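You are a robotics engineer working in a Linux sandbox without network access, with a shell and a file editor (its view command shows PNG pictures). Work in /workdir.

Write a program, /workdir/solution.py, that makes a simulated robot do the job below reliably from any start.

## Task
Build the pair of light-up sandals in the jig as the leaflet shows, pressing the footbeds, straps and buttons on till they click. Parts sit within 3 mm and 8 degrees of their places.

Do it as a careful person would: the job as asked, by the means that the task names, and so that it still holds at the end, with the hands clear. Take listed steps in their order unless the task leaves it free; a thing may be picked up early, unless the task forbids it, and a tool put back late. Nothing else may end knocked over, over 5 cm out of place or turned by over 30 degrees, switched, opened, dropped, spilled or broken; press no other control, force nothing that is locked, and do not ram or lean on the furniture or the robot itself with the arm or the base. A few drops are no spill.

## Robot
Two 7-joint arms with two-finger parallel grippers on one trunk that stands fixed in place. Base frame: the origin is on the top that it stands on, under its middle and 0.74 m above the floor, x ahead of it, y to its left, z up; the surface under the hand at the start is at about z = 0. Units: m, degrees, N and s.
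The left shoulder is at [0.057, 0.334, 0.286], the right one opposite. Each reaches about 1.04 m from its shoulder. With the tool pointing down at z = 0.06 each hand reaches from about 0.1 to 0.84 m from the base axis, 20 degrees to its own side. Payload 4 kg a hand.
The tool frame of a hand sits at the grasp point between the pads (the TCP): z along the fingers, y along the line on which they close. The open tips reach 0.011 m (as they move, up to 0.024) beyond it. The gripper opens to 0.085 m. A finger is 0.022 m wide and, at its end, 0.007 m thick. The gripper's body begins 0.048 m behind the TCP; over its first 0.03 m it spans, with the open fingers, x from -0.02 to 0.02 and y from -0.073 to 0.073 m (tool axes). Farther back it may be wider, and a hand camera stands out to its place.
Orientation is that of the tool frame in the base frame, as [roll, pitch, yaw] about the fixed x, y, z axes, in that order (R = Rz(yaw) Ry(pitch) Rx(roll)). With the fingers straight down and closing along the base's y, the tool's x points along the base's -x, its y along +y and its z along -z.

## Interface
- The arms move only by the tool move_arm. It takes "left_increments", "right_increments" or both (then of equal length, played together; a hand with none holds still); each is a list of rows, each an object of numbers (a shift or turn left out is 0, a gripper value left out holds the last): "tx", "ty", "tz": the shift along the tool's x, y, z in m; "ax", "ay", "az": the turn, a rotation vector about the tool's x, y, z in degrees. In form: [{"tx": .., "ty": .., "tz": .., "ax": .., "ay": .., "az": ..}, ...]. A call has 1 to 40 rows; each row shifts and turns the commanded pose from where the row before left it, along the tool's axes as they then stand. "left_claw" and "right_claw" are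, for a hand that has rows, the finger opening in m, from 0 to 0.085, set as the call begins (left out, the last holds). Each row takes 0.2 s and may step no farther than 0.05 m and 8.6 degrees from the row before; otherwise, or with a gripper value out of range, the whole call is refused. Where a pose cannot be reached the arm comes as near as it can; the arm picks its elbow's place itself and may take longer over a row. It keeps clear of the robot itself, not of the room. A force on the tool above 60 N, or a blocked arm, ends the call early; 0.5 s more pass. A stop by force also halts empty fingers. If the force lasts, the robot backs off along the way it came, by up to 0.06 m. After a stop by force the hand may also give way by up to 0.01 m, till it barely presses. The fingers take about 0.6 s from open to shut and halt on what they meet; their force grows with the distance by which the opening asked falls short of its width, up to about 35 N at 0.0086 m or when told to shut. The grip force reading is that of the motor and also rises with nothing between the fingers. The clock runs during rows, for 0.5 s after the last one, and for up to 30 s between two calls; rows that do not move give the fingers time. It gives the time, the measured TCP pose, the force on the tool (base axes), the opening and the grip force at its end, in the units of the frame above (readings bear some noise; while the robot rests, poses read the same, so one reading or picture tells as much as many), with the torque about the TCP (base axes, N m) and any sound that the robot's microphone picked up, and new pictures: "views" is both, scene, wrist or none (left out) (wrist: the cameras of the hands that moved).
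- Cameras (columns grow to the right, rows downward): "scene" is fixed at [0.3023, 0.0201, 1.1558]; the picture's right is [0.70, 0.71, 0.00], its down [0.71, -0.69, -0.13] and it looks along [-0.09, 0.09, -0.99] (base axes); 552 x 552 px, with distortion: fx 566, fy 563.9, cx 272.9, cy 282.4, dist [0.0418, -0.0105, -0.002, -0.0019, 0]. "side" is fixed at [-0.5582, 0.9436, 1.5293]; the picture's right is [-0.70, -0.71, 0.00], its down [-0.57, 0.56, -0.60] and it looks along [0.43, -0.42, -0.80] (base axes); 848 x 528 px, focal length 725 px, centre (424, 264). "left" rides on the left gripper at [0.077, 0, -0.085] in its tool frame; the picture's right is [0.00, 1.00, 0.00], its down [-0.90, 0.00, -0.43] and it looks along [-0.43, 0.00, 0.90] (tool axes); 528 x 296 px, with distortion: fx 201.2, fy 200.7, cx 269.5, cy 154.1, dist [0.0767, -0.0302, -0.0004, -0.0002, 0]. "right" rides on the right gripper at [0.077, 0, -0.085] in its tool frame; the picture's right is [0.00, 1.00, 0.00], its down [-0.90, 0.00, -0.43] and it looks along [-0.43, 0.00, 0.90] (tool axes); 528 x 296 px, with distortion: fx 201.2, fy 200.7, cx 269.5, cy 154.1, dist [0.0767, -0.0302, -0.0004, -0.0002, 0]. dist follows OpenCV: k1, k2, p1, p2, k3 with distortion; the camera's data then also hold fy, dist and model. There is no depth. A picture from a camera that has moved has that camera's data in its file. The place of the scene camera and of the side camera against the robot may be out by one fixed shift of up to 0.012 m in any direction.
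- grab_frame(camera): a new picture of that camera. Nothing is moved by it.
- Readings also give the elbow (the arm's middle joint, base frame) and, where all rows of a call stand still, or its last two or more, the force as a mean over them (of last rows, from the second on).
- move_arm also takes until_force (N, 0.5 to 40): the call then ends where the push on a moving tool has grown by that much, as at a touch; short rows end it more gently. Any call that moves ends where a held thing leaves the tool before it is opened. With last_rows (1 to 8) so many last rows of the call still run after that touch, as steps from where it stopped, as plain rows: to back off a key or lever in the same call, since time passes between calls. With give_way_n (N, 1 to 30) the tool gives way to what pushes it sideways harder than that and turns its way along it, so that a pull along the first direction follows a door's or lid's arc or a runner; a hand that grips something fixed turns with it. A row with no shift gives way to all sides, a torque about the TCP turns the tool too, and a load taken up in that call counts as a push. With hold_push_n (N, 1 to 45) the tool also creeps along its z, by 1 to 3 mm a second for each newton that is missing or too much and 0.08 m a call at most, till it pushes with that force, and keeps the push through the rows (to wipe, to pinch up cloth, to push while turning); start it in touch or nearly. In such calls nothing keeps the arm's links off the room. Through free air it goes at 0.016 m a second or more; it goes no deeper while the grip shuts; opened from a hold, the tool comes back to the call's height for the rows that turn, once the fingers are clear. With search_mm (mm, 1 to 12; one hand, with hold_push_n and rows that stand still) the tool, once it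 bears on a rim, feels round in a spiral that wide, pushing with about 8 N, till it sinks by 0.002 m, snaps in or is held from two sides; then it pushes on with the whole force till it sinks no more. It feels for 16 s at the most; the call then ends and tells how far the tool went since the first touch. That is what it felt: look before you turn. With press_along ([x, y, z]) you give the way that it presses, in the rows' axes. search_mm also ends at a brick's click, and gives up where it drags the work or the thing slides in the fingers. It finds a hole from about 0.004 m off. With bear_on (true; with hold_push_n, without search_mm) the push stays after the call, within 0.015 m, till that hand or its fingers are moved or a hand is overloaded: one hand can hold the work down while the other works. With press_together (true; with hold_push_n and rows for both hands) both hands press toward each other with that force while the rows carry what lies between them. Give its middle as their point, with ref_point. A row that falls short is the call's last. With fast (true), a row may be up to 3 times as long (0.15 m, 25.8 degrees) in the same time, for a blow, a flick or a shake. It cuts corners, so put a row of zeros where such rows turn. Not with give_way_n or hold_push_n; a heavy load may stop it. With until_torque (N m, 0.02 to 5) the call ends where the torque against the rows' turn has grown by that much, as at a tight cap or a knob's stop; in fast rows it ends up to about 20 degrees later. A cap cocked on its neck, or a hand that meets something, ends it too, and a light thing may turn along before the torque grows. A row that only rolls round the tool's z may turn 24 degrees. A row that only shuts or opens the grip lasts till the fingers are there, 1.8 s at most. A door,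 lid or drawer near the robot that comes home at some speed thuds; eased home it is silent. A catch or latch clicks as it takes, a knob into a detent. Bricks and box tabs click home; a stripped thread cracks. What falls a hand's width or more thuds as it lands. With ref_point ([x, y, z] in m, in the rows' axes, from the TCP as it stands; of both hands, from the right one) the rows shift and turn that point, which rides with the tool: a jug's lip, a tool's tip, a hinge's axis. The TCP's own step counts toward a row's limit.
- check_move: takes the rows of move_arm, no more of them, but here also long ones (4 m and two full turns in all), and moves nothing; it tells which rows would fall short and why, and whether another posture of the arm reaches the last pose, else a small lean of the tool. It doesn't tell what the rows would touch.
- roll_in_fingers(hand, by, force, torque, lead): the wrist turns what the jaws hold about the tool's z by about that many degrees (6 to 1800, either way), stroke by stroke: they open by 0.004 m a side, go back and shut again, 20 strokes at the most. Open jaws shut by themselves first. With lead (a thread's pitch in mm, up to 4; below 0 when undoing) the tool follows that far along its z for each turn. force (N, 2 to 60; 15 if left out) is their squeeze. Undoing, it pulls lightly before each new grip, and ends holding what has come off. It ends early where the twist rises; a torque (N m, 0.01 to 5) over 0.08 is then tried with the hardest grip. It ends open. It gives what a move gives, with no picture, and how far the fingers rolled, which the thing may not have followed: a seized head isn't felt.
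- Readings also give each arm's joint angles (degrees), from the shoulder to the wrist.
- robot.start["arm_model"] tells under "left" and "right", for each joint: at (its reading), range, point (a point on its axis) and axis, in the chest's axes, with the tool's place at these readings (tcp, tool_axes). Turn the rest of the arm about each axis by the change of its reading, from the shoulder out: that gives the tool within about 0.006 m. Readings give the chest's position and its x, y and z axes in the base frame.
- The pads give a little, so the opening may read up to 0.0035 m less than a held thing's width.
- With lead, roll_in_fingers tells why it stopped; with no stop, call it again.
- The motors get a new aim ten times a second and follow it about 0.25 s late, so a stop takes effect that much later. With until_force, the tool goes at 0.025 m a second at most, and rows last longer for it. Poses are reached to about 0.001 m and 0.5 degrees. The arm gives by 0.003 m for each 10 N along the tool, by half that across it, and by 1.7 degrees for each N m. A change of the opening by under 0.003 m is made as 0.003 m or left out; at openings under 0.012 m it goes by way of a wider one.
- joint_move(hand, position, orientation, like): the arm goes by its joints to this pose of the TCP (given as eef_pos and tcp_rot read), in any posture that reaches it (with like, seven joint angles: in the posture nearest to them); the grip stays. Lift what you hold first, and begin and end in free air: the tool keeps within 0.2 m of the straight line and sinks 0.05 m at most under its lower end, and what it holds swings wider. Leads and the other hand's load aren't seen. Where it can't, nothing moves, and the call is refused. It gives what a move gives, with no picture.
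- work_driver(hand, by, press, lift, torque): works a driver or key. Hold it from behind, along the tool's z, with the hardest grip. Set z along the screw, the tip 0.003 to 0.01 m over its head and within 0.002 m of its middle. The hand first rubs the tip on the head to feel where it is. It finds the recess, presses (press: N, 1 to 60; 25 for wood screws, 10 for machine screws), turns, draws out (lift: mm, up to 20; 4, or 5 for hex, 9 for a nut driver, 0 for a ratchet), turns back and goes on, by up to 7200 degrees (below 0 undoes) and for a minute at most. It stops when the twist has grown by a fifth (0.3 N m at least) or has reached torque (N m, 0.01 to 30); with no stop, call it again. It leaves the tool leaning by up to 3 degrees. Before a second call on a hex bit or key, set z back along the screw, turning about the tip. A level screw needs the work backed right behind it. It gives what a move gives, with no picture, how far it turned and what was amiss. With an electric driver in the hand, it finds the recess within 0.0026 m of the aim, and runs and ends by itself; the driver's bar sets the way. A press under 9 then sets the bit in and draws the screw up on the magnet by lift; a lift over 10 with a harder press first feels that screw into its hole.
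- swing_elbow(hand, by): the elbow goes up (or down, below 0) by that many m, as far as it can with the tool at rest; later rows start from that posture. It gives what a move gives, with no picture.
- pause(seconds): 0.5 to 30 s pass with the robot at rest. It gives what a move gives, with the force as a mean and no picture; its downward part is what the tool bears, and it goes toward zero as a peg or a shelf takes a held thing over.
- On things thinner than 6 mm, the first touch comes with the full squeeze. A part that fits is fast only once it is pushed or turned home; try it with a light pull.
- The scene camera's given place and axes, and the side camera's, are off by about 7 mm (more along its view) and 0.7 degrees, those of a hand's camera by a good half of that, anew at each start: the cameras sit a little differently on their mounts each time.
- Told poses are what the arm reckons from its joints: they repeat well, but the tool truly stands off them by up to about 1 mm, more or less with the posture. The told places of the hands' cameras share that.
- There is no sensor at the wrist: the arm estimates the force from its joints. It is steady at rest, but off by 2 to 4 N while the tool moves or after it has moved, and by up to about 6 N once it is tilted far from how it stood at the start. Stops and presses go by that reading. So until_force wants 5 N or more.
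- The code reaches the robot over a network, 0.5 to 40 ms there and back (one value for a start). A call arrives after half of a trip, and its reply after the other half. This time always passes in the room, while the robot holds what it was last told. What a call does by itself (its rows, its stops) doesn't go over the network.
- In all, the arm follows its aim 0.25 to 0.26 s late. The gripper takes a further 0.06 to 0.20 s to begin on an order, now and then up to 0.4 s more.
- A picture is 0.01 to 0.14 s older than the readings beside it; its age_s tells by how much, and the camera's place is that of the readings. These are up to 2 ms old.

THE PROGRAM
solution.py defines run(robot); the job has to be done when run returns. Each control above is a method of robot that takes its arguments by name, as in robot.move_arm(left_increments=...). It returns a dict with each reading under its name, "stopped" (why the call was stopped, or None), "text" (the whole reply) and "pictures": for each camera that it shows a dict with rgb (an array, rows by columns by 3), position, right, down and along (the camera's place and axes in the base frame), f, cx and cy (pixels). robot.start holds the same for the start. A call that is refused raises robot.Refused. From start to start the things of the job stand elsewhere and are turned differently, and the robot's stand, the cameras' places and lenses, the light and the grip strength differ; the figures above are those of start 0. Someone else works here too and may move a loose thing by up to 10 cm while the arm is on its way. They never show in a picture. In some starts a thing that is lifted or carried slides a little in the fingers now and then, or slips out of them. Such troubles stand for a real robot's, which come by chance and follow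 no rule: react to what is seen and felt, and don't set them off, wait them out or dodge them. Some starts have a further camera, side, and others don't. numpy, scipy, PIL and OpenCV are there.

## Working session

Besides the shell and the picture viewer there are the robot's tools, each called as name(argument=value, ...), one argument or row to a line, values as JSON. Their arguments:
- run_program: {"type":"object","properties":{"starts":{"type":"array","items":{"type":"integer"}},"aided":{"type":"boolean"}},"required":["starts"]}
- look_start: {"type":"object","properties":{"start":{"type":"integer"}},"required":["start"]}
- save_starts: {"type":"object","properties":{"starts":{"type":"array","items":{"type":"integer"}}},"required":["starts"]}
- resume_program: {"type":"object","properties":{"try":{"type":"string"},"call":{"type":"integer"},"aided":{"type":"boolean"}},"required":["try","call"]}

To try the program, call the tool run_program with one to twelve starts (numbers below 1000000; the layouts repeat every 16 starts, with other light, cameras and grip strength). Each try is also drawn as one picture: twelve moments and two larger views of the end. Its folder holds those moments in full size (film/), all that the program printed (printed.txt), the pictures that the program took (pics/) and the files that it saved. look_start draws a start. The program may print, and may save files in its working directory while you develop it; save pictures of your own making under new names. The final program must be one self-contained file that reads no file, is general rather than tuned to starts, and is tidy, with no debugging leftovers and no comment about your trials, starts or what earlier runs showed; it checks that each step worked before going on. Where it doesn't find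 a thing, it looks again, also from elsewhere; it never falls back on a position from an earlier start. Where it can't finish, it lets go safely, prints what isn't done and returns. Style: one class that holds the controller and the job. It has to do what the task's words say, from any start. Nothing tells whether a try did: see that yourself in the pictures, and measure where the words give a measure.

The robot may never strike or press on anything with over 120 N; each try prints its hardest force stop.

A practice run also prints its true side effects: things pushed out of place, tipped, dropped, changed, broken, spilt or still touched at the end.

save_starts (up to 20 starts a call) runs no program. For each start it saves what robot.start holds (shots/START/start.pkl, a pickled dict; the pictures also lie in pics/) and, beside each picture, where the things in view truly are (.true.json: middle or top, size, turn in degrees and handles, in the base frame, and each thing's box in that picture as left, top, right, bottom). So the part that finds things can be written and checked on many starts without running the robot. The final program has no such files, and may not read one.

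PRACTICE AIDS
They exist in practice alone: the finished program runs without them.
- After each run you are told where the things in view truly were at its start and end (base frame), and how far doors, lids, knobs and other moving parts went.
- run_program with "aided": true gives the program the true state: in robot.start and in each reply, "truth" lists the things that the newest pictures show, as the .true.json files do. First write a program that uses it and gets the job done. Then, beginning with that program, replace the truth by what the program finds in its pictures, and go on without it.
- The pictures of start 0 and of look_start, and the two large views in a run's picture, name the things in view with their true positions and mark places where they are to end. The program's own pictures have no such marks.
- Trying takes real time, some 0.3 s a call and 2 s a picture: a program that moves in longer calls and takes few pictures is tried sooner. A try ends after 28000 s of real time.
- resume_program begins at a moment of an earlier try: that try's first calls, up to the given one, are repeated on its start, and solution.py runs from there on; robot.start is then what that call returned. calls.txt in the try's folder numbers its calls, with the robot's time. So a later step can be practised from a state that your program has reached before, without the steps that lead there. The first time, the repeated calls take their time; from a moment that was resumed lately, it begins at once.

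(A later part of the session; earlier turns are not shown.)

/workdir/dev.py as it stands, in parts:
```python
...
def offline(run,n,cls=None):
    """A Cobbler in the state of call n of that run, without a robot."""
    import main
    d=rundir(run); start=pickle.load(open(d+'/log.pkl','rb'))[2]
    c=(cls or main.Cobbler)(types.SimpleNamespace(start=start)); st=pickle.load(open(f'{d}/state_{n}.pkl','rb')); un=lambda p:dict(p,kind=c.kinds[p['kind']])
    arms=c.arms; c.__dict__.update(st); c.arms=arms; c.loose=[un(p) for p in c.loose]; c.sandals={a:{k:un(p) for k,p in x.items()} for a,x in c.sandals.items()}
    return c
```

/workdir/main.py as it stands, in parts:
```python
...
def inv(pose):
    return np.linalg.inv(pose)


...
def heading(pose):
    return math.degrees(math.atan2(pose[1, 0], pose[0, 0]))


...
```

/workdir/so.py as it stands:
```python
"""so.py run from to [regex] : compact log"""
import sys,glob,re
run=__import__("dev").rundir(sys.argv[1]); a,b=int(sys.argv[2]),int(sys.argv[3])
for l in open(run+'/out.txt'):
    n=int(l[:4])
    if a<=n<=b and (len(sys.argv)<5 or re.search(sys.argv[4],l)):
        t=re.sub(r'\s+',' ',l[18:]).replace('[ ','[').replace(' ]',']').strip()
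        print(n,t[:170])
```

run_program(
  starts=[7,8,10,11,12,14,16,17],
  aided=true,
)

```text
start 7: the program ran to its end; ended at 1010 s after 423 calls; force stops 0; side effects: none; picture: runs/017_start7/film.png
truly, at the start (base frame, m): left outsole middle [0.258, 0.072, 0.009], turned -88.0 degrees; light module middle [0.189, 0.299, 0.004], turned -42.0 degrees; arch shank middle [0.26, 0.372, 0.004], turned -124.0 degrees; ball cushion middle [0.314, 0.294, 0.004], turned 6.0 degrees; right outsole middle [0.218, -0.277, 0.009], turned -89.0 degrees; light module middle [0.389, -0.518, 0.004], turned -107.0 degrees; arch shank middle [0.14, -0.515, 0.004], turned -111.0 degrees; ball cushion middle [0.299, -0.509, 0.004], turned -12.0 degrees; left footbed middle [0.256, -0.382, 0.005], turned -89.0 degrees; toe strap middle [0.178, 0.44, 0.025], turned -42.0 degrees; flower button middle [-0.018, 0.24, 0.005], turned -30.0 degrees; instep strap middle [0.446, 0.177, 0.03], turned -116.0 degrees; round button middle [0.283, 0.428, 0.005], turned 72.0 degrees; heel strap middle [-0.043, 0.095, 0.023], turned 180.0 degrees; right footbed middle [0.25, 0.198, 0.005], turned -99.0 degrees; toe strap middle [0.312, -0.588, 0.025], turned -166.0 degrees
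truly, at the end (base frame, m): left outsole middle [0.227, -0.027, 0.019], turned -90.0 degrees; light module middle [0.171, -0.027, 0.019], turned -89.0 degrees; arch shank middle [0.218, -0.027, 0.024], turned 90.0 degrees; ball cushion middle [0.268, -0.027, 0.019], turned 7.0 degrees; right outsole middle [0.226, -0.133, 0.019], turned -90.0 degrees; light module middle [0.17, -0.133, 0.019], turned -89.0 degrees; arch shank middle [0.216, -0.133, 0.019], turned -89.0 degrees; ball cushion middle [0.268, -0.132, 0.019], turned 78.0 degrees; left footbed middle [0.256, -0.382, 0.005], turned -89.0 degrees; toe strap middle [0.178, 0.44, 0.025], turned -42.0 degrees; flower button middle [-0.018, 0.24, 0.005], turned -30.0 degrees; instep strap middle [0.446, 0.177, 0.03], turned -116.0 degrees; round button middle [0.283, 0.428, 0.005], turned 72.0 degrees; heel strap middle [-0.043, 0.095, 0.023], turned 180.0 degrees; right footbed middle [0.25, 0.198, 0.005], turned -99.0 degrees; toe strap middle [0.312, -0.588, 0.025], turned -166.0 degrees
[1002 s] #422 the left footbed for the left sandal couldn't be fitted
[1010 s] #423 not done: left footbed of the left sandal, right footbed of the right sandal, toe strap of the left sandal, toe strap of the right
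refusals 9 real 910

start 8: the program ran to its end; ended at 1163 s after 437 calls; force stops 0; side effects: none; picture: runs/017_start8/film.png
truly, at the start (base frame, m): left outsole middle [0.237, 0.232, 0.009], turned -96.0 degrees; light module middle [0.377, 0.322, 0.004], turned 105.0 degrees; arch shank middle [0.319, 0.493, 0.004], turned -131.0 degrees; ball cushion middle [0.387, 0.543, 0.004], turned -122.0 degrees; right outsole middle [0.281, -0.094, 0.009], turned -86.0 degrees; light module middle [0.187, -0.3, 0.004], turned 132.0 degrees; arch shank middle [0.274, -0.35, 0.004], turned -102.0 degrees; ball cushion middle [0.339, -0.331, 0.004], turned -140.0 degrees; left footbed middle [0.294, -0.209, 0.005], turned -72.0 degrees; toe strap middle [0.146, 0.556, 0.025], turned -17.0 degrees; flower button middle [0.33, 0.446, 0.005], turned -77.0 degrees; instep strap middle [0.266, 0.603, 0.03], turned 112.0 degrees; round button middle [0.467, 0.44, 0.005], turned -59.0 degrees; heel strap middle [0.094, 0.465, 0.023], turned -106.0 degrees; right footbed middle [0.256, 0.336, 0.005], turned -96.0 degrees; toe strap middle [0.196, -0.461, 0.025], turned -45.0 degrees
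truly, at the end (base frame, m): left outsole middle [0.276, 0.124, 0.019], turned -90.0 degrees; light module middle [0.22, 0.124, 0.019], turned 90.0 degrees; arch shank middle [0.277, 0.138, 0.028], turned 91.0 degrees; ball cushion middle [0.387, 0.543, 0.004], turned -122.0 degrees; right outsole middle [0.276, 0.017, 0.019], turned -90.0 degrees; light module middle [0.22, 0.017, 0.019], turned 90.0 degrees; arch shank middle [0.264, 0.124, 0.019], turned -90.0 degrees; ball cushion middle [0.339, -0.331, 0.004], turned -140.0 degrees; left footbed middle [0.294, -0.209, 0.005], turned -72.0 degrees; toe strap middle [0.146, 0.556, 0.025], turned -17.0 degrees; flower button middle [0.33, 0.446, 0.005], turned -77.0 degrees; instep strap middle [0.266, 0.603, 0.03], turned 112.0 degrees; round button middle [0.467, 0.44, 0.005], turned -59.0 degrees; heel strap middle [0.094, 0.465, 0.023], turned -106.0 degrees; right footbed middle [0.256, 0.336, 0.005], turned -96.0 degrees; toe strap middle [0.196, -0.461, 0.025], turned -45.0 degrees
[240 s] #135 arch shank for the left sandal: the arm was stopped on its way: stopped (left hand): the held thing left the tool; the commanded p
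[262 s] #147 arch shank for the left sandal: it isn't where it was
[752 s] #325 arch shank for the right sandal: no hand can get at it
[1159 s] #436 the arch shank for the right sandal couldn't be fitted
[1163 s] #437 not done: arch shank of the right sandal, ball cushion of the left sandal, ball cushion of the right sandal, left footbed of the l
refusals 11 real 979

start 10: the program ran to its end; ended at 478 s after 128 calls; force stops 0; side effects: none; picture: runs/017_start10/film.png
truly, at the start (base frame, m): left outsole middle [0.191, 0.047, 0.009], turned -83.0 degrees; light module middle [0.111, 0.26, 0.004], turned -69.0 degrees; arch shank middle [0.336, 0.246, 0.004], turned -125.0 degrees; ball cushion middle [0.423, 0.355, 0.004], turned -4.0 degrees; right outsole middle [0.23, -0.29, 0.009], turned -81.0 degrees; light module middle [0.124, -0.491, 0.004], turned -15.0 degrees; arch shank middle [0.215, -0.531, 0.004], turned -109.0 degrees; ball cushion middle [0.11, -0.564, 0.004], turned 177.0 degrees; left footbed middle [0.242, -0.409, 0.005], turned -110.0 degrees; toe strap middle [0.406, 0.088, 0.025], turned 125.0 degrees; flower button middle [0.35, 0.423, 0.005], turned 107.0 degrees; instep strap middle [0.319, 0.169, 0.03], turned 33.0 degrees; round button middle [0.43, -0.117, 0.005], turned -4.0 degrees; heel strap middle [0.456, 0.26, 0.023], turned 175.0 degrees; right footbed middle [0.187, 0.172, 0.005], turned -90.0 degrees; toe strap middle [0.276, -0.665, 0.025], turned 25.0 degrees
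truly, at the end (base frame, m): left outsole middle [0.367, 0.079, 0.041], turned -84.0 degrees; light module middle [0.111, 0.26, 0.004], turned -69.0 degrees; arch shank middle [0.336, 0.246, 0.004], turned -125.0 degrees; ball cushion middle [0.423, 0.355, 0.004], turned -4.0 degrees; right outsole middle [0.23, -0.29, 0.009], turned -81.0 degrees; light module middle [0.124, -0.491, 0.004], turned -15.0 degrees; arch shank middle [0.215, -0.531, 0.004], turned -109.0 degrees; ball cushion middle [0.11, -0.564, 0.004], turned 177.0 degrees; left footbed middle [0.242, -0.409, 0.005], turned -110.0 degrees; toe strap middle [0.407, 0.088, 0.025], turned 125.0 degrees; flower button middle [0.35, 0.423, 0.005], turned 107.0 degrees; instep strap middle [0.319, 0.169, 0.03], turned 33.0 degrees; round button middle [0.43, -0.117, 0.005], turned -4.0 degrees; heel strap middle [0.456, 0.26, 0.023], turned 175.0 degrees; right footbed middle [0.187, 0.172, 0.005], turned -90.0 degrees; toe strap middle [0.276, -0.665, 0.025], turned 25.0 degrees
[121 s] #41 left outsole for the left sandal: it isn't where it was
[470 s] #126 the left outsole for the left sandal couldn't be fitted
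[478 s] #128 not done: left outsole of the left sandal, right outsole of the right sandal, light module of the left sandal, light module of the
refusals 3 real 398

start 11: the program ran to its end; ended at 1060 s after 704 calls; force stops 0; side effects: none; picture: runs/017_start11/film.png
truly, at the start (base frame, m): left outsole middle [0.304, 0.146, 0.009], turned -85.0 degrees; light module middle [0.399, 0.273, 0.004], turned 141.0 degrees; arch shank middle [0.309, 0.451, 0.004], turned -114.0 degrees; ball cushion middle [0.486, 0.164, 0.004], turned 34.0 degrees; right outsole middle [0.295, -0.229, 0.009], turned -90.0 degrees; light module middle [0.39, -0.347, 0.004], turned -37.0 degrees; arch shank middle [0.268, -0.507, 0.004], turned -102.0 degrees; ball cushion middle [0.327, -0.535, 0.004], turned 69.0 degrees; left footbed middle [0.251, -0.318, 0.005], turned -90.0 degrees; toe strap middle [0.164, 0.42, 0.025], turned 40.0 degrees; flower button middle [0.084, 0.518, 0.005], turned -28.0 degrees; instep strap middle [0.17, 0.335, 0.03], turned 171.0 degrees; round button middle [0.431, 0.397, 0.005], turned 79.0 degrees; heel strap middle [0.529, 0.452, 0.023], turned -108.0 degrees; right footbed middle [0.231, 0.26, 0.005], turned -90.0 degrees; toe strap middle [0.382, -0.423, 0.025], turned -66.0 degrees
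truly, at the end (base frame, m): left outsole middle [0.275, 0.023, 0.019], turned -90.0 degrees; light module middle [0.219, 0.023, 0.019], turned 90.0 degrees; arch shank middle [0.264, 0.023, 0.019], turned 90.0 degrees; ball cushion middle [0.316, 0.024, 0.019], turned 34.0 degrees; right outsole middle [0.277, -0.083, 0.019], turned -90.0 degrees; light module middle [0.221, -0.083, 0.019], turned 90.0 degrees; arch shank middle [0.266, -0.083, 0.019], turned -89.0 degrees; ball cushion middle [0.318, -0.082, 0.019], turned 159.0 degrees; left footbed middle [0.275, 0.023, 0.029], turned -90.0 degrees; toe strap middle [0.314, 0.023, 0.044], turned 89.0 degrees; flower button middle [0.314, 0.023, 0.069], turned -31.0 degrees; instep strap middle [0.272, 0.023, 0.049], turned -90.0 degrees; round button middle [0.272, 0.023, 0.08], turned 20.0 degrees; heel strap middle [0.21, 0.023, 0.042], turned -90.0 degrees; right footbed middle [0.277, -0.083, 0.029], turned -89.0 degrees; toe strap middle [0.316, -0.083, 0.044], turned -90.0 degrees
[242 s] #136 arch shank for the right sandal: no hand can get at it
[1060 s] #704 both sandals are built
refusals 1 real 1253

start 12: the program ran to its end; ended at 1513 s after 720 calls; force stops 0; side effects: none; picture: runs/017_start12/film.png
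truly, at the start (base frame, m): left outsole middle [0.302, 0.261, 0.009], turned -93.0 degrees; light module middle [0.545, 0.43, 0.004], turned 11.0 degrees; arch shank middle [0.125, 0.422, 0.004], turned -79.0 degrees; ball cushion middle [0.368, 0.535, 0.004], turned 65.0 degrees; right outsole middle [0.346, -0.089, 0.009], turned -108.0 degrees; light module middle [0.369, -0.487, 0.004], turned 166.0 degrees; arch shank middle [0.268, -0.392, 0.004], turned -52.0 degrees; ball cushion middle [0.442, -0.3, 0.004], turned 6.0 degrees; left footbed middle [0.339, -0.223, 0.005], turned -96.0 degrees; toe strap middle [0.043, 0.434, 0.025], turned -147.0 degrees; flower button middle [0.456, 0.326, 0.005], turned -84.0 degrees; instep strap middle [0.171, 0.357, 0.03], turned -106.0 degrees; round button middle [0.507, 0.335, 0.005], turned -93.0 degrees; heel strap middle [0.232, 0.585, 0.023], turned -148.0 degrees; right footbed middle [0.308, 0.39, 0.005], turned -54.0 degrees; toe strap middle [0.325, -0.327, 0.025], turned 76.0 degrees
truly, at the end (base frame, m): left outsole middle [0.277, 0.123, 0.019], turned -90.0 degrees; light module middle [0.221, 0.124, 0.019], turned 88.0 degrees; arch shank middle [0.266, 0.124, 0.019], turned 90.0 degrees; ball cushion middle [0.317, 0.123, 0.019], turned 2.0 degrees; right outsole middle [0.277, 0.017, 0.019], turned -90.0 degrees; light module middle [0.221, 0.017, 0.019], turned -89.0 degrees; arch shank middle [0.266, 0.017, 0.019], turned -90.0 degrees; ball cushion middle [0.317, 0.017, 0.019], turned 37.0 degrees; left footbed middle [0.277, 0.123, 0.029], turned -90.0 degrees; toe strap middle [0.316, 0.123, 0.044], turned 90.0 degrees; flower button middle [0.456, 0.326, 0.005], turned -84.0 degrees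; instep strap middle [0.274, 0.123, 0.049], turned 90.0 degrees; round button middle [0.507, 0.335, 0.005], turned -93.0 degrees; heel strap middle [0.235, 0.301, 0.019], turned -127.0 degrees; right footbed middle [0.277, 0.017, 0.029], turned -89.0 degrees; toe strap middle [0.316, 0.018, 0.044], turned 90.0 degrees
[86 s] #26 left outsole for the left sandal: it slipped out of the fingers
[863 s] #553 heel strap for the left sandal: it slipped out of the fingers
[1251 s] #646 heel strap for the left sandal: no hand can get at it
[1461 s] #703 heel strap for the left sandal: no hand can get at it
[1472 s] #706 heel strap for the left sandal: no hand can get at it
[1482 s] #709 heel strap for the left sandal: no hand can get at it
[1494 s] #711 heel strap for the left sandal: no hand can get at it
[1500 s] #713 heel strap for the left sandal: no hand can get at it
[1508 s] #716 heel strap for the left sandal: no hand can get at it
[1511 s] #718 heel strap for the left sandal: no hand can get at it
[1514 s] #720 heel strap for the left sandal: no hand can get at it
gave up
refusals 1 real 1420

start 14: the program ran to its end; ended at 267 s after 133 calls; force stops 0; side effects: none; picture: runs/017_start14/film.png
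truly, at the start (base frame, m): left outsole middle [0.244, 0.216, 0.009], turned -92.0 degrees; light module middle [0.266, 0.525, 0.004], turned 144.0 degrees; arch shank middle [0.279, 0.475, 0.004], turned -107.0 degrees; ball cushion middle [0.159, 0.343, 0.004], turned 155.0 degrees; right outsole middle [0.266, -0.173, 0.009], turned -89.0 degrees; light module middle [0.13, -0.441, 0.004], turned -34.0 degrees; arch shank middle [0.221, -0.435, 0.004], turned -57.0 degrees; ball cushion middle [0.437, -0.259, 0.004], turned 26.0 degrees; left footbed middle [0.231, -0.309, 0.005], turned -68.0 degrees; toe strap middle [0.097, 0.406, 0.025], turned 169.0 degrees; flower button middle [0.395, 0.252, 0.005], turned -163.0 degrees; instep strap middle [0.088, 0.168, 0.03], turned 145.0 degrees; round button middle [0.43, 0.306, 0.005], turned -59.0 degrees; heel strap middle [0.498, 0.557, 0.023], turned -173.0 degrees; right footbed middle [0.283, 0.324, 0.005], turned -76.0 degrees; toe strap middle [0.233, -0.511, 0.025], turned 66.0 degrees
truly, at the end (base frame, m): left outsole middle [0.276, 0.073, 0.019], turned -90.0 degrees; light module middle [0.22, 0.073, 0.019], turned 90.0 degrees; arch shank middle [0.279, 0.475, 0.004], turned -107.0 degrees; ball cushion middle [0.159, 0.343, 0.004], turned 155.0 degrees; right outsole middle [0.276, -0.033, 0.019], turned -90.0 degrees; light module middle [0.13, -0.441, 0.004], turned -34.0 degrees; arch shank middle [0.221, -0.435, 0.004], turned -57.0 degrees; ball cushion middle [0.437, -0.259, 0.004], turned 26.0 degrees; left footbed middle [0.231, -0.309, 0.005], turned -68.0 degrees; toe strap middle [0.097, 0.406, 0.025], turned 169.0 degrees; flower button middle [0.395, 0.252, 0.005], turned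 -163.0 degrees; instep strap middle [0.088, 0.168, 0.03], turned 145.0 degrees; round button middle [0.43, 0.306, 0.005], turned -59.0 degrees; heel strap middle [0.498, 0.557, 0.023], turned -173.0 degrees; right footbed middle [0.283, 0.324, 0.005], turned -76.0 degrees; toe strap middle [0.233, -0.511, 0.025], turned 66.0 degrees
[205 s] #110 light module for the right sandal: no hand can get at it
[223 s] #113 light module for the right sandal: no hand can get at it
[232 s] #116 light module for the right sandal: no hand can get at it
[235 s] #118 light module for the right sandal: no hand can get at it
[238 s] #120 light module for the right sandal: no hand can get at it
[241 s] #122 light module for the right sandal: no hand can get at it
[248 s] #125 light module for the right sandal: no hand can get at it
[252 s] #127 light module for the right sandal: no hand can get at it
[262 s] #129 light module for the right sandal: no hand can get at it
[265 s] #131 light module for the right sandal: no hand can get at it
[267 s] #133 light module for the right sandal: no hand can get at it
gave up
refusals 6 real 270

start 16: the program ran to its end; ended at 635 s after 269 calls; force stops 0; side effects: none; picture: runs/017_start16/film.png
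truly, at the start (base frame, m): left outsole middle [0.219, 0.353, 0.009], turned -96.0 degrees; light module middle [0.244, 0.709, 0.004], turned -136.0 degrees; arch shank middle [0.336, 0.633, 0.004], turned -110.0 degrees; ball cushion middle [0.079, 0.432, 0.004], turned -171.0 degrees; right outsole middle [0.334, 0.018, 0.009], turned -98.0 degrees; light module middle [0.378, -0.252, 0.004], turned -174.0 degrees; arch shank middle [0.331, -0.254, 0.004], turned -91.0 degrees; ball cushion middle [0.098, -0.084, 0.004], turned 46.0 degrees; left footbed middle [0.271, -0.118, 0.005], turned -94.0 degrees; toe strap middle [0.116, 0.641, 0.025], turned -154.0 degrees; flower button middle [0.387, 0.501, 0.005], turned -124.0 degrees; instep strap middle [0.418, 0.196, 0.03], turned -137.0 degrees; round button middle [0.449, 0.099, 0.005], turned -141.0 degrees; heel strap middle [0.432, 0.434, 0.023], turned -68.0 degrees; right footbed middle [0.268, 0.486, 0.005], turned -61.0 degrees; toe strap middle [0.509, -0.094, 0.025], turned 177.0 degrees
truly, at the end (base frame, m): left outsole middle [0.276, 0.223, 0.019], turned -90.0 degrees; light module middle [0.244, 0.709, 0.004], turned -136.0 degrees; arch shank middle [0.336, 0.633, 0.004], turned -110.0 degrees; ball cushion middle [0.079, 0.432, 0.004], turned -171.0 degrees; right outsole middle [0.425, -0.071, 0.032], turned -176.0 degrees; light module middle [0.378, -0.252, 0.004], turned -174.0 degrees; arch shank middle [0.331, -0.254, 0.004], turned -91.0 degrees; ball cushion middle [0.098, -0.084, 0.004], turned 46.0 degrees; left footbed middle [0.271, -0.118, 0.005], turned -94.0 degrees; toe strap middle [0.116, 0.641, 0.025], turned -154.0 degrees; flower button middle [0.387, 0.501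, 0.005], turned -124.0 degrees; instep strap middle [0.418, 0.196, 0.03], turned -137.0 degrees; round button middle [0.449, 0.099, 0.005], turned -141.0 degrees; heel strap middle [0.432, 0.434, 0.023], turned -68.0 degrees; right footbed middle [0.268, 0.486, 0.005], turned -61.0 degrees; toe strap middle [0.51, -0.094, 0.025], turned 177.0 degrees
[229 s] #164 right outsole for the right sandal: it doesn't go into its seat
[246 s] #174 right outsole for the right sandal: it isn't where it was
[623 s] #267 the right outsole for the right sandal couldn't be fitted
[635 s] #269 not done: right outsole of the right sandal, light module of the left sandal, light module of the right sandal, arch shank of the 
refusals 3 real 666

start 17: the program ran to its end; ended at 498 s after 237 calls; force stops 0; side effects: none; picture: runs/017_start17/film.png
truly, at the start (base frame, m): left outsole middle [0.272, 0.24, 0.009], turned -92.0 degrees; light module middle [0.092, 0.41, 0.004], turned -144.0 degrees; arch shank middle [0.248, 0.574, 0.004], turned -110.0 degrees; ball cushion middle [0.009, 0.466, 0.004], turned -24.0 degrees; right outsole middle [0.316, -0.083, 0.009], turned -91.0 degrees; light module middle [0.266, -0.425, 0.004], turned -28.0 degrees; arch shank middle [0.168, -0.404, 0.004], turned -49.0 degrees; ball cushion middle [0.493, -0.369, 0.004], turned 133.0 degrees; left footbed middle [0.216, -0.212, 0.005], turned -123.0 degrees; toe strap middle [0.116, 0.585, 0.025], turned 108.0 degrees; flower button middle [0.195, 0.435, 0.005], turned -122.0 degrees; instep strap middle [0.417, 0.279, 0.03], turned 43.0 degrees; round button middle [0.212, 0.508, 0.005], turned -42.0 degrees; heel strap middle [0.333, 0.498, 0.023],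 turned -97.0 degrees; right footbed middle [0.345, 0.384, 0.005], turned -89.0 degrees; toe strap middle [0.187, -0.495, 0.025], turned -164.0 degrees
truly, at the end (base frame, m): left outsole middle [0.276, 0.123, 0.019], turned -90.0 degrees; light module middle [0.219, 0.123, 0.019], turned -91.0 degrees; arch shank middle [0.264, 0.123, 0.019], turned 90.0 degrees; ball cushion middle [0.009, 0.466, 0.004], turned -24.0 degrees; right outsole middle [0.276, 0.017, 0.019], turned -90.0 degrees; light module middle [0.219, 0.017, 0.019], turned -89.0 degrees; arch shank middle [0.168, -0.404, 0.004], turned -49.0 degrees; ball cushion middle [0.493, -0.369, 0.004], turned 133.0 degrees; left footbed middle [0.216, -0.212, 0.005], turned -123.0 degrees; toe strap middle [0.116, 0.585, 0.025], turned 108.0 degrees; flower button middle [0.195, 0.435, 0.005], turned -122.0 degrees; instep strap middle [0.417, 0.279, 0.03], turned 43.0 degrees; round button middle [0.212, 0.508, 0.005], turned -42.0 degrees; heel strap middle [0.333, 0.498, 0.023], turned -97.0 degrees; right footbed middle [0.345, 0.384, 0.005], turned -89.0 degrees; toe strap middle [0.187, -0.495, 0.025], turned -164.0 degrees
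[264 s] #127 light module for the left sandal: it isn't where it was
[394 s] #217 arch shank for the right sandal: no hand can get at it
[414 s] #220 arch shank for the right sandal: no hand can get at it
[430 s] #222 arch shank for the right sandal: no hand can get at it
[437 s] #224 arch shank for the right sandal: no hand can get at it
[448 s] #227 arch shank for the right sandal: no hand can get at it
[455 s] #229 arch shank for the right sandal: no hand can get at it
[465 s] #231 arch shank for the right sandal: no hand can get at it
[470 s] #233 arch shank for the right sandal: no hand can get at it
[482 s] #235 arch shank for the right sandal: no hand can get at it
[498 s] #237 arch shank for the right sandal: no hand can get at it
gave up
refusals 0 real 484
```

View /workdir/runs/017_start11/film.png

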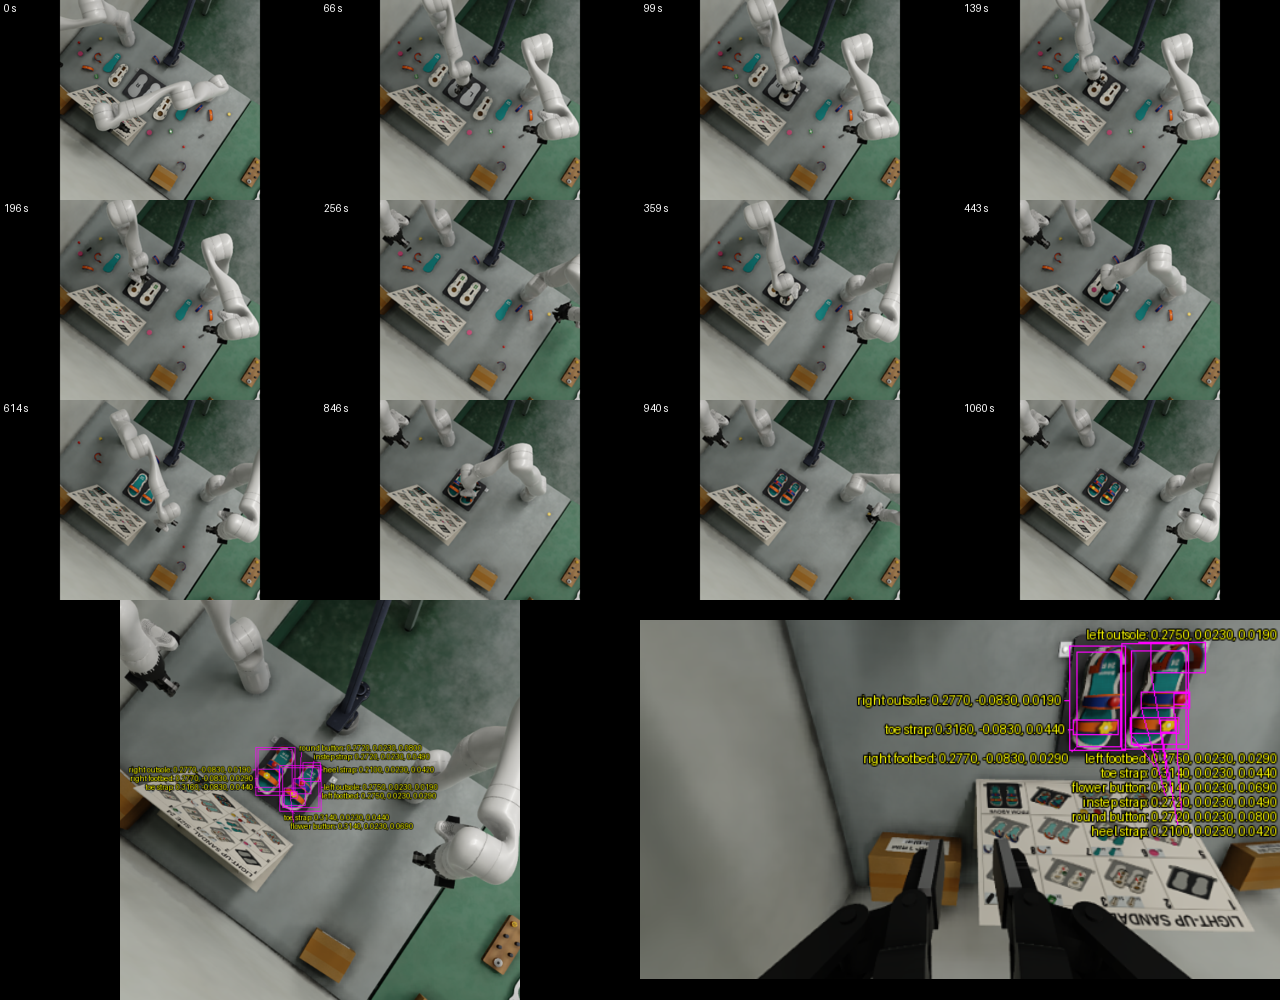

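```bash
cd /workdir && python3 so.py 17_11 440 704 'install|fit|heard|NOTE|press_from|enter' | cut -c1-150 | head -150
```

```text
441 fit see_load q0.66 d [0.14 0. 0.01] [0. 0.05 0.14] at [273.97 -83.64 110.23] 90.6
441 fit see_support q0.96 d [-0.38 -0.54 -0.04] [0. 0. 0.19] at [276.2 -83.09 10.1] -89.1
443 fit see_load q0.82 d [-0.34 0.01 -0.01] [-0. 0.08 -0.2] at [273.37 -83.79 35.95] 90.9
443 fit see_support q0.99 d [0.25 0.14 0.] [0. -0. -0.05] at [276.35 -83.34 10.1] -89.2
443 > enter home z 84.0
444 enter r z97.6 err [0.44 -0.13 0.24] F [0.4, -1.4, 1.5] w22.6 g 32.3
455 push r z84.9 err [-0.01 -0.18 7.94] F [-3.2, -3.5, 22.1] w22.6 g 32.6 {'heard': 'snap'}
459 fit see_support q0.99 d [-0.59 0.01 -0.02] [0. -0. -0.57] at [276.34 -82.74 10.08] -89.7
459 fit inspect q0.93 d [1.13 -0.01 0.02] [0. 0. 0.29] at [273.34 -83.88 18.] -89.5
459 > install ==== left heel strap
465 fit pick q0.76 d [-0.09 0.39 -0.] [0. 0. 0.24] at [530.17 451.22 -0.] -108.2
471 fit see_load q0.46 d [-0.12 0.13 -0.08] [0.73 0.03 -0.69] at [530.05 451.15 109.85] -108.7
474 fit see_load q0.56 d [-0.1 0.13 -0.06] [0.61 0.15 0.17] at [210.03 24.86 110.22] -90.1
474 fit see_support q0.92 d [0.82 1.06 0.03] [-0. -0. 0.22] at [276.7 23.02 10.01] -90.2
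476 fit see_load q0.60 d [0.07 0.49 -0.02] [0.19 -0.06 0.39] at [211.03 23.61 37.65] -89.6
476 fit see_support q0.95 d [-0.48 0.07 0.08] [-0.01 0. 0.24] at [276.77 23.5 10.09] -89.9
476 > enter home z 63.7
477 enter l z76.9 err [-0.21 0.85 -0.19] F [0.8, 0.8, 0.9] w55.9 g 33.0
488 push l z64.7 err [1.34 -0.59 8.] F [1.6, 2.2, 18.2] w55.9 g 33.0 {'heard': 'snap'}
492 fit see_support q0.88 d [0.66 -0.9 0.02] [-0. 0. -0.21] at [275.87 22.84 10.11] -90.1
492 fit inspect q0.80 d [0.22 1.12 0.02] [0. 0. 0.57] at [210.7 22.78 18.05] -89.6
492 > install ==== right heel strap
498 fit pick q0.53 d [0.06 -1.27 0.] [0. -0. -0.08] at [285.3 -413.19 0.] 39.2
504 fit see_load q0.48 d [0.08 -1.68 0.92] [0.68 -0.03 -0.04] at [286.53 -414.22 110.71] 39.0
517 fit pick q0.63 d [0.41 -0.74 0.] [0. -0. 0.78] at [336.43 209.72 0.] -90.2
523 fit see_load q0.65 d [-0. -1.24 0.21] [0.22 -0.02 -0.39] at [334.95 209.28 110.02] -90.7
525 fit see_load q0.68 d [-0.01 0.3 0.15] [0.16 -0.02 0.03] at [211.2 -84.95 110.04] -89.5
525 fit see_support q0.99 d [-0.75 -0.25 0.01] [0. -0. -0.29] at [276.78 -82.99 10.22] -89.8
527 fit see_load q0.42 d [0.09 0.08 0.08] [0.36 0.06 0.58] at [210.48 -83.06 37.83] -89.4
527 fit see_support q0.98 d [0.13 -0.57 0.06] [0. -0. -0.04] at [276.21 -83.12 10.28] -89.8
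527 > enter home z 63.5
528 enter l z76.4 err [0.65 0.39 -0.54] F [-0.6, 2.4, -1.4] w55.9 g 34.5
539 push l z64.6 err [0.26 -0.61 8.06] F [-1.5, 6.3, 16.0] w55.9 g 35.2 {'heard': 'snap'}
543 fit see_support q0.98 d [0.1 0.89 0.01] [0. -0. 0.44] at [277.1 -83.21 10.29] -89.4
543 fit inspect q0.59 d [0.26 -0.81 0.04] [0. 0. 0.01] at [210. -84.18 18.24] -89.4
543 > install ==== left round button
548 fit pick q0.88 d [0.07 -1.32 -0.] [-0. -0. 0.] at [430.9 396.68 -0.] 0.0
554 fit see_load q0.46 d [-0. -0.01 -0.] [-0.02 0. 0.] at [431.3 397.47 109.9] -0.1
556 fit see_load q0.32 d [-0. -0.13 -0.] [-0.01 0. -0.] at [272.49 23.19 109.4] -59.8
556 fit see_support q0.83 d [1.18 -1.35 0.01] [0. -0. 0.11] at [271.4 22.2 18.1] -89.9
558 fit see_load q0.41 d [0. 0.39 -0.] [-0. 0. 0.] at [271.71 23.14 85.7] -59.8
558 fit see_support q0.71 d [0.5 -0.5 0.03] [0. -0. 0.54] at [270.9 21.69 18.13] -89.4
558 > enter home z 100.7
559 enter l z108.1 err [-0.23 0.05 -0.14] F [0.4, 2.3, 0.4] w15.2 g 36.1
564 push l z102.0 err [1. 0.47 2.16] F [1.0, 5.2, 5.4] w15.2 g 36.0 {'heard': 'snap'}
568 fit see_support q0.73 d [0.19 0.53 0.01] [-0. -0. -0.24] at [271.43 21.51 18.14] -89.6
568 fit inspect q0.73 d [-0.4 -0.03 -0.01] [-0. 0. 0.] at [271.41 21.96 73.53] -89.6
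568 > install ==== right round button
574 fit pick q0.71 d [-0.09 -0.42 -0.] [0. -0. -0.] at [269.93 -592.22 -0.] 0.0
580 fit see_load q0.49 d [-0.6 -1.02 0.39] [0. -0. 0.] at [269.35 -592.78 110.59] 0.2
595 fit pick q0.92 d [-0.43 0.24 -0.] [-0. 0. 0.] at [332.45 178.9 -0.] 120.0
601 fit see_load q0.45 d [-0.36 -0.21 -0.01] [-0.01 0.01 -0.] at [332.69 178.32 110.09] 120.2
603 fit see_load q0.39 d [0.09 0.06 -0.] [0. -0. -0.] at [273.74 -85.34 110.39] 120.7
603 fit see_support q0.74 d [-1.27 0.68 0.01] [-0. -0. -0.57] at [274.21 -83.82 18.25] -89.5
605 fit see_load q0.53 d [-0.09 -0.05 0.01] [-0.01 0.01 0.] at [274.15 -83.96 85.89] 120.6
605 fit see_support q0.74 d [0.39 0.64 0.02] [-0. 0. -0.37] at [274.85 -84.21 18.27] -89.9
605 > enter home z 101.0
606 enter r z108.4 err [-0.24 -0.78 -0.08] F [1.3, -1.4, 3.0] w15.5 g 34.2
611 push r z102.1 err [-0.69 -0.22 2.02] F [-3.2, -0.1, 6.6] w15.5 g 34.5 {'heard': 'snap'}
615 fit see_support q0.77 d [-0.33 -0.61 0.01] [-0. -0. -0.27] at [274.23 -83.88 18.28] -90.2
615 fit inspect q0.76 d [-0.47 0.36 -0.01] [0. 0. -0.] at [274.6 -83.36 73.67] -90.2
615 > install ==== left flower button
621 fit pick q0.77 d [0.21 0.11 -0.] [-0. 0. 0.] at [84.33 518.92 -0.] 32.4
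627 fit see_load q0.75 d [-0.05 -0.08 0.02] [-0.02 0.01 -0.] at [84.43 519.28 109.32] 32.4
639 fit pick q1.00 d [0.3 0.09 0.] [0. 0. 0.36] at [339.82 207.76 -0.] 0.4
645 fit see_load q0.89 d [0.28 0. -0.] [-0. 0.14 -0.] at [340.4 207.66 110.6] 0.4
647 fit see_load q0.51 d [-0.21 0.01 0.] [0. 0.1 -0.] at [316.42 21.4 110.2] 29.1
647 fit see_support q0.70 d [-0.89 -1.59 0.02] [0. 0. 0.05] at [315.19 23.04 18.19] -90.8
649 fit see_load q0.53 d [0.28 0.02 0.] [-0. 0.12 0.] at [315.25 22.96 74.81] 29.1
649 fit see_support q0.70 d [-0.62 -0.08 0.04] [0. -0. 0.29] at [315.12 23.66 18.23] -90.5
649 > enter home z 89.0
650 enter l z96.6 err [-0.35 0.26 -0.12] F [1.2, 2.1, 2.3] w20.4 g 35.6
655 push l z90.2 err [-0.1 -0.56 1.88] F [0.5, 2.3, 6.1] w20.4 g 35.9 {'heard': 'snap'}
659 fit see_support q0.68 d [-0.49 0.26 0.03] [0. 0. 0.1] at [315.38 24.15 18.26] -90.4
659 fit inspect q0.79 d [0.14 0.18 -0.] [-0. -0. -1.2] at [315.57 24.05 62.55] -91.6
659 > install ==== right flower button
665 fit pick q0.81 d [-0.52 1.01 -0.] [-0. -0. -0.07] at [159.66 -488.82 -0.] 31.2
671 fit see_load q0.78 d [-0.07 0.12 0.07] [-0.06 -0.04 0.] at [159.28 -488.58 110.27] 31.3
683 fit pick q0.95 d [-0.25 0.54 -0.] [-0. -0. 0.39] at [337.07 181.25 -0.] -89.0
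689 fit see_load q0.59 d [0.08 -0.15 -0.] [-0.08 -0.04 -0.] at [336.81 181.25 110.4] -89.0
691 fit see_load q0.89 d [0.07 -0.1 0.] [-0.03 -0.02 -0.] at [315.92 -81.95 110.5] -149.7
691 fit see_support q0.71 d [0.99 0.15 0.02] [0. -0. 0.09] at [316.21 -82.99 18.39] -89.7
693 fit see_load q0.86 d [-0.06 0.12 0.01] [0.01 0.01 -0.] at [316.16 -83.19 75.01] -149.7
693 fit see_support q0.65 d [0.43 0.45 0.04] [0. -0. -0.27] at [316.66 -83.42 18.43] -89.9
693 > enter home z 89.2
694 enter r z97.3 err [-0.37 0.13 0.38] F [0.0, -0.5, 1.9] w20.4 g 32.1
699 push r z90.2 err [-0.11 0.14 1.68] F [-0.8, -0.8, 6.5] w20.4 g 31.8 {'heard': 'snap'}
703 fit see_support q0.67 d [0.31 -0.44 0.02] [0. -0. 0.07] at [316.22 -83.73 18.45] -89.9
703 fit inspect q0.88 d [-0.25 0.24 0.03] [-0. 0. -0.37] at [316.47 -83.43 62.78] -90.2
704 NOTE both sandals are built
```

```bash
cd /workdir && python3 so.py 17_7 0 423 'install|NOTE|search' | cut -c1-150 | head -60; 
```

```text
14 > install ==== left left outsole
57 > install ==== right right outsole
86 > install ==== left light module
86 > search
89 > search
91 > search
94 > search
96 > search
123 > install ==== right light module
165 > install ==== left arch shank
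205 > install ==== right arch shank
247 > install ==== left ball cushion
270 > install ==== right ball cushion
293 > install ==== left left footbed
293 > search
295 > search
297 > search
300 > search
303 > search
323 > search
327 > search
330 > search
343 > search
347 > search
351 > search
355 > search
359 > search
363 > search
366 > search
370 > search
373 > search
377 > search
380 > search
382 > search
385 > search
389 > search
394 > search
397 > search
401 > search
405 > search
408 > search
412 > search
416 > search
419 > search
422 NOTE the left footbed for the left sandal couldn't be fitted
423 NOTE not done: left footbed of the left sandal, right footbed of the right sandal, toe strap of the left sandal, toe strap of the right sandal, in
```

View /workdir/runs/017_start7/film.png

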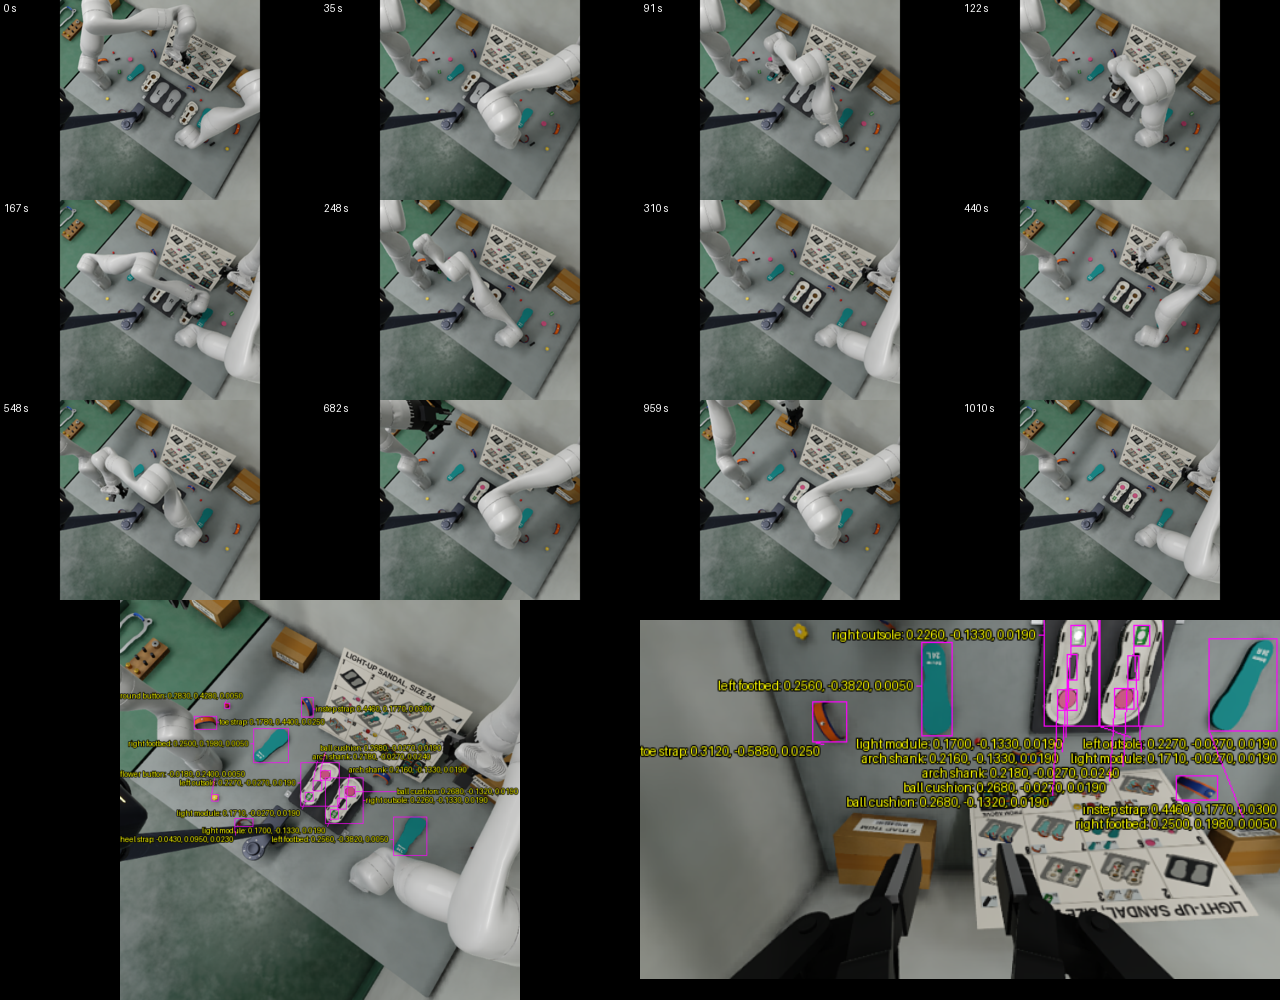

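```bash
cd /workdir && cat > tmp/stock.py <<'E'
import sys,dev,main,numpy as np
from main import *
run,n=sys.argv[1],int(sys.argv[2])
c=dev.offline(run,n)
for p in sorted(c.loose,key=lambda p:p['kind']['name']): print('%-14s'%p['kind']['name'],(p['pose'][:2,3]*1e3).round(),round(heading(p['pose'])),'%.2f'%p['worth'])
print('jig',c.jig[:3,3]*1e3,heading(c.jig),'leaflet',(inv(c.jig)@c.leaflet)[:2,3]*1e3,heading(inv(c.jig)@c.leaflet))
E
./py tmp/stock.py 17_7 293; python3 so.py 17_7 165 205 | cut -c1-140 | tail -32
```

```text
flower button  [-19. 240.] 29 0.56
flower button  [ 166. -607.] 6 0.58
heel strap     [ 128. -455.] -18 0.23
instep strap   [ 375. -202.] 93 0.33
instep strap   [448. 174.] 64 0.52
right footbed  [250. 198.] -99 0.62
round button   [ 351. -298.] 0 0.39
round button   [284. 427.] 0 0.54
toe strap      [176. 441.] 138 0.45
toe strap      [ 311. -588.] 15 0.47
jig [224.95 -80.39  -0.18] -89.61070310787186 leaflet [ 26.43 204.59] 3.635043808017453
182 > pick [314.24 100.95] -90 worth 1.00
182 > travel left [314.24 100.95 138.2] yaw -0 lean 0
184 hover l z137.8 err [0.06 0.15 -0.4] F [-2.4, 0.0, -1.2] w17.6 g 0.0
186 pick l z48.7 err [-0.55 0.17 -0.1] F [1.0, -1.9, -1.3] w17.6 g 0.1
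187 fit pick q1.00 d [-0.24 -0.86 -0.] [0. -0. -0.13] at [312.79 99.75 -0.] -89.0
188 pick l z49.0 err [0.51 -0.15 0.2] F [0.9, -1.7, -1.4] w17.6 g 0.0
189 pick l z28.0 err [0.21 -0.45 -0.2] F [0.0, -2.6, 1.3] w17.6 g 0.1
190 grasp l z28.1 err [0.21 -0.45 -0.1] F [0.2, -2.5, 1.6] w12.0 g 41.9
191 pick l z38.5 err [-0.29 0.15 0.3] F [-1.5, -0.2, -2.1] w12.0 g 42.1
192 pick l z138.3 err [-0.09 -0.35 0.1] F [-0.3, -1.5, -2.0] w12.0 g 41.8
193 fit see_load q0.89 d [-0.03 -0.16 -0.03] [0.32 -0. 0.01] at [312.29 99.47 110.17] -88.9
193 > place
193 > travel left [215.42 -26.49 138.13] yaw 0 lean 0
195 fit see_load q0.89 d [-0.02 -0.03 -0.03] [0.31 -0. 0.] at [214.31 -26.65 109.84] -89.7
195 fit see_support q0.99 d [0.41 0.55 -0.02] [-0. 0. -0.24] at [226.58 -26.89 10.12] -89.9
196 place l z60.0 err [-0.06 0.27 -0.27] F [0.2, -1.5, -1.8] w12.0 g 41.4
197 fit see_load q0.60 d [-0.03 -2.07 -0.] [0.26 -0. 0.01] at [213.44 -26.63 31.83] -89.7
197 fit see_support q0.98 d [0.14 -0.07 0.13] [0.01 0. -0.01] at [226.51 -27.02 10.24] -89.9
197 > enter home z 43.4
198 enter l z55.7 err [0.41 0.04 -0.08] F [-1.2, -1.2, -1.7] w12.0 g 42.5
199 sink l z54.4 err [0.41 0.45 0.22] F [-1.4, -2.9, -2.4] w12.0 g 42.4
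200 sink l z52.9 err [-0.21 0.11 0.31] F [1.4, -2.3, 0.0] w12.0 g 41.9
201 sink l z51.5 err [-0.02 0.31 0.52] F [0.7, -2.0, 3.2] w12.0 g 41.8
202 sink l z50.7 err [0.17 0.29 1.32] F [0.9, -1.3, 2.9] w12.0 g 42.1
203 let_go l z49.1 err [-0.03 0.49 -0.28] F [-0.5, -0.9, -2.4] w17.6 g 0.1
204 rise l z135.0 err [0.17 0.29 0.26] F [-1.3, -0.5, -3.8] w17.6 g 0.0
205 fit see_support q0.98 d [0.06 0.17 -0.07] [0. 0. 0.] at [226.68 -27.08 10.18] -89.9
205 fit inspect q0.00 d [0. 0. 0.] [-0. -0. -0.] at [215.57 -27.08 15.17] -89.9
205 > install ==== right arch shank
205 > pick [135.88 -514.89] 69 worth 0.03
205 > travel right [136.04 -514.45 135.66] yaw 69 lean 18
205 > travel left [304.7 444.01 450.] yaw -155 lean 0
```

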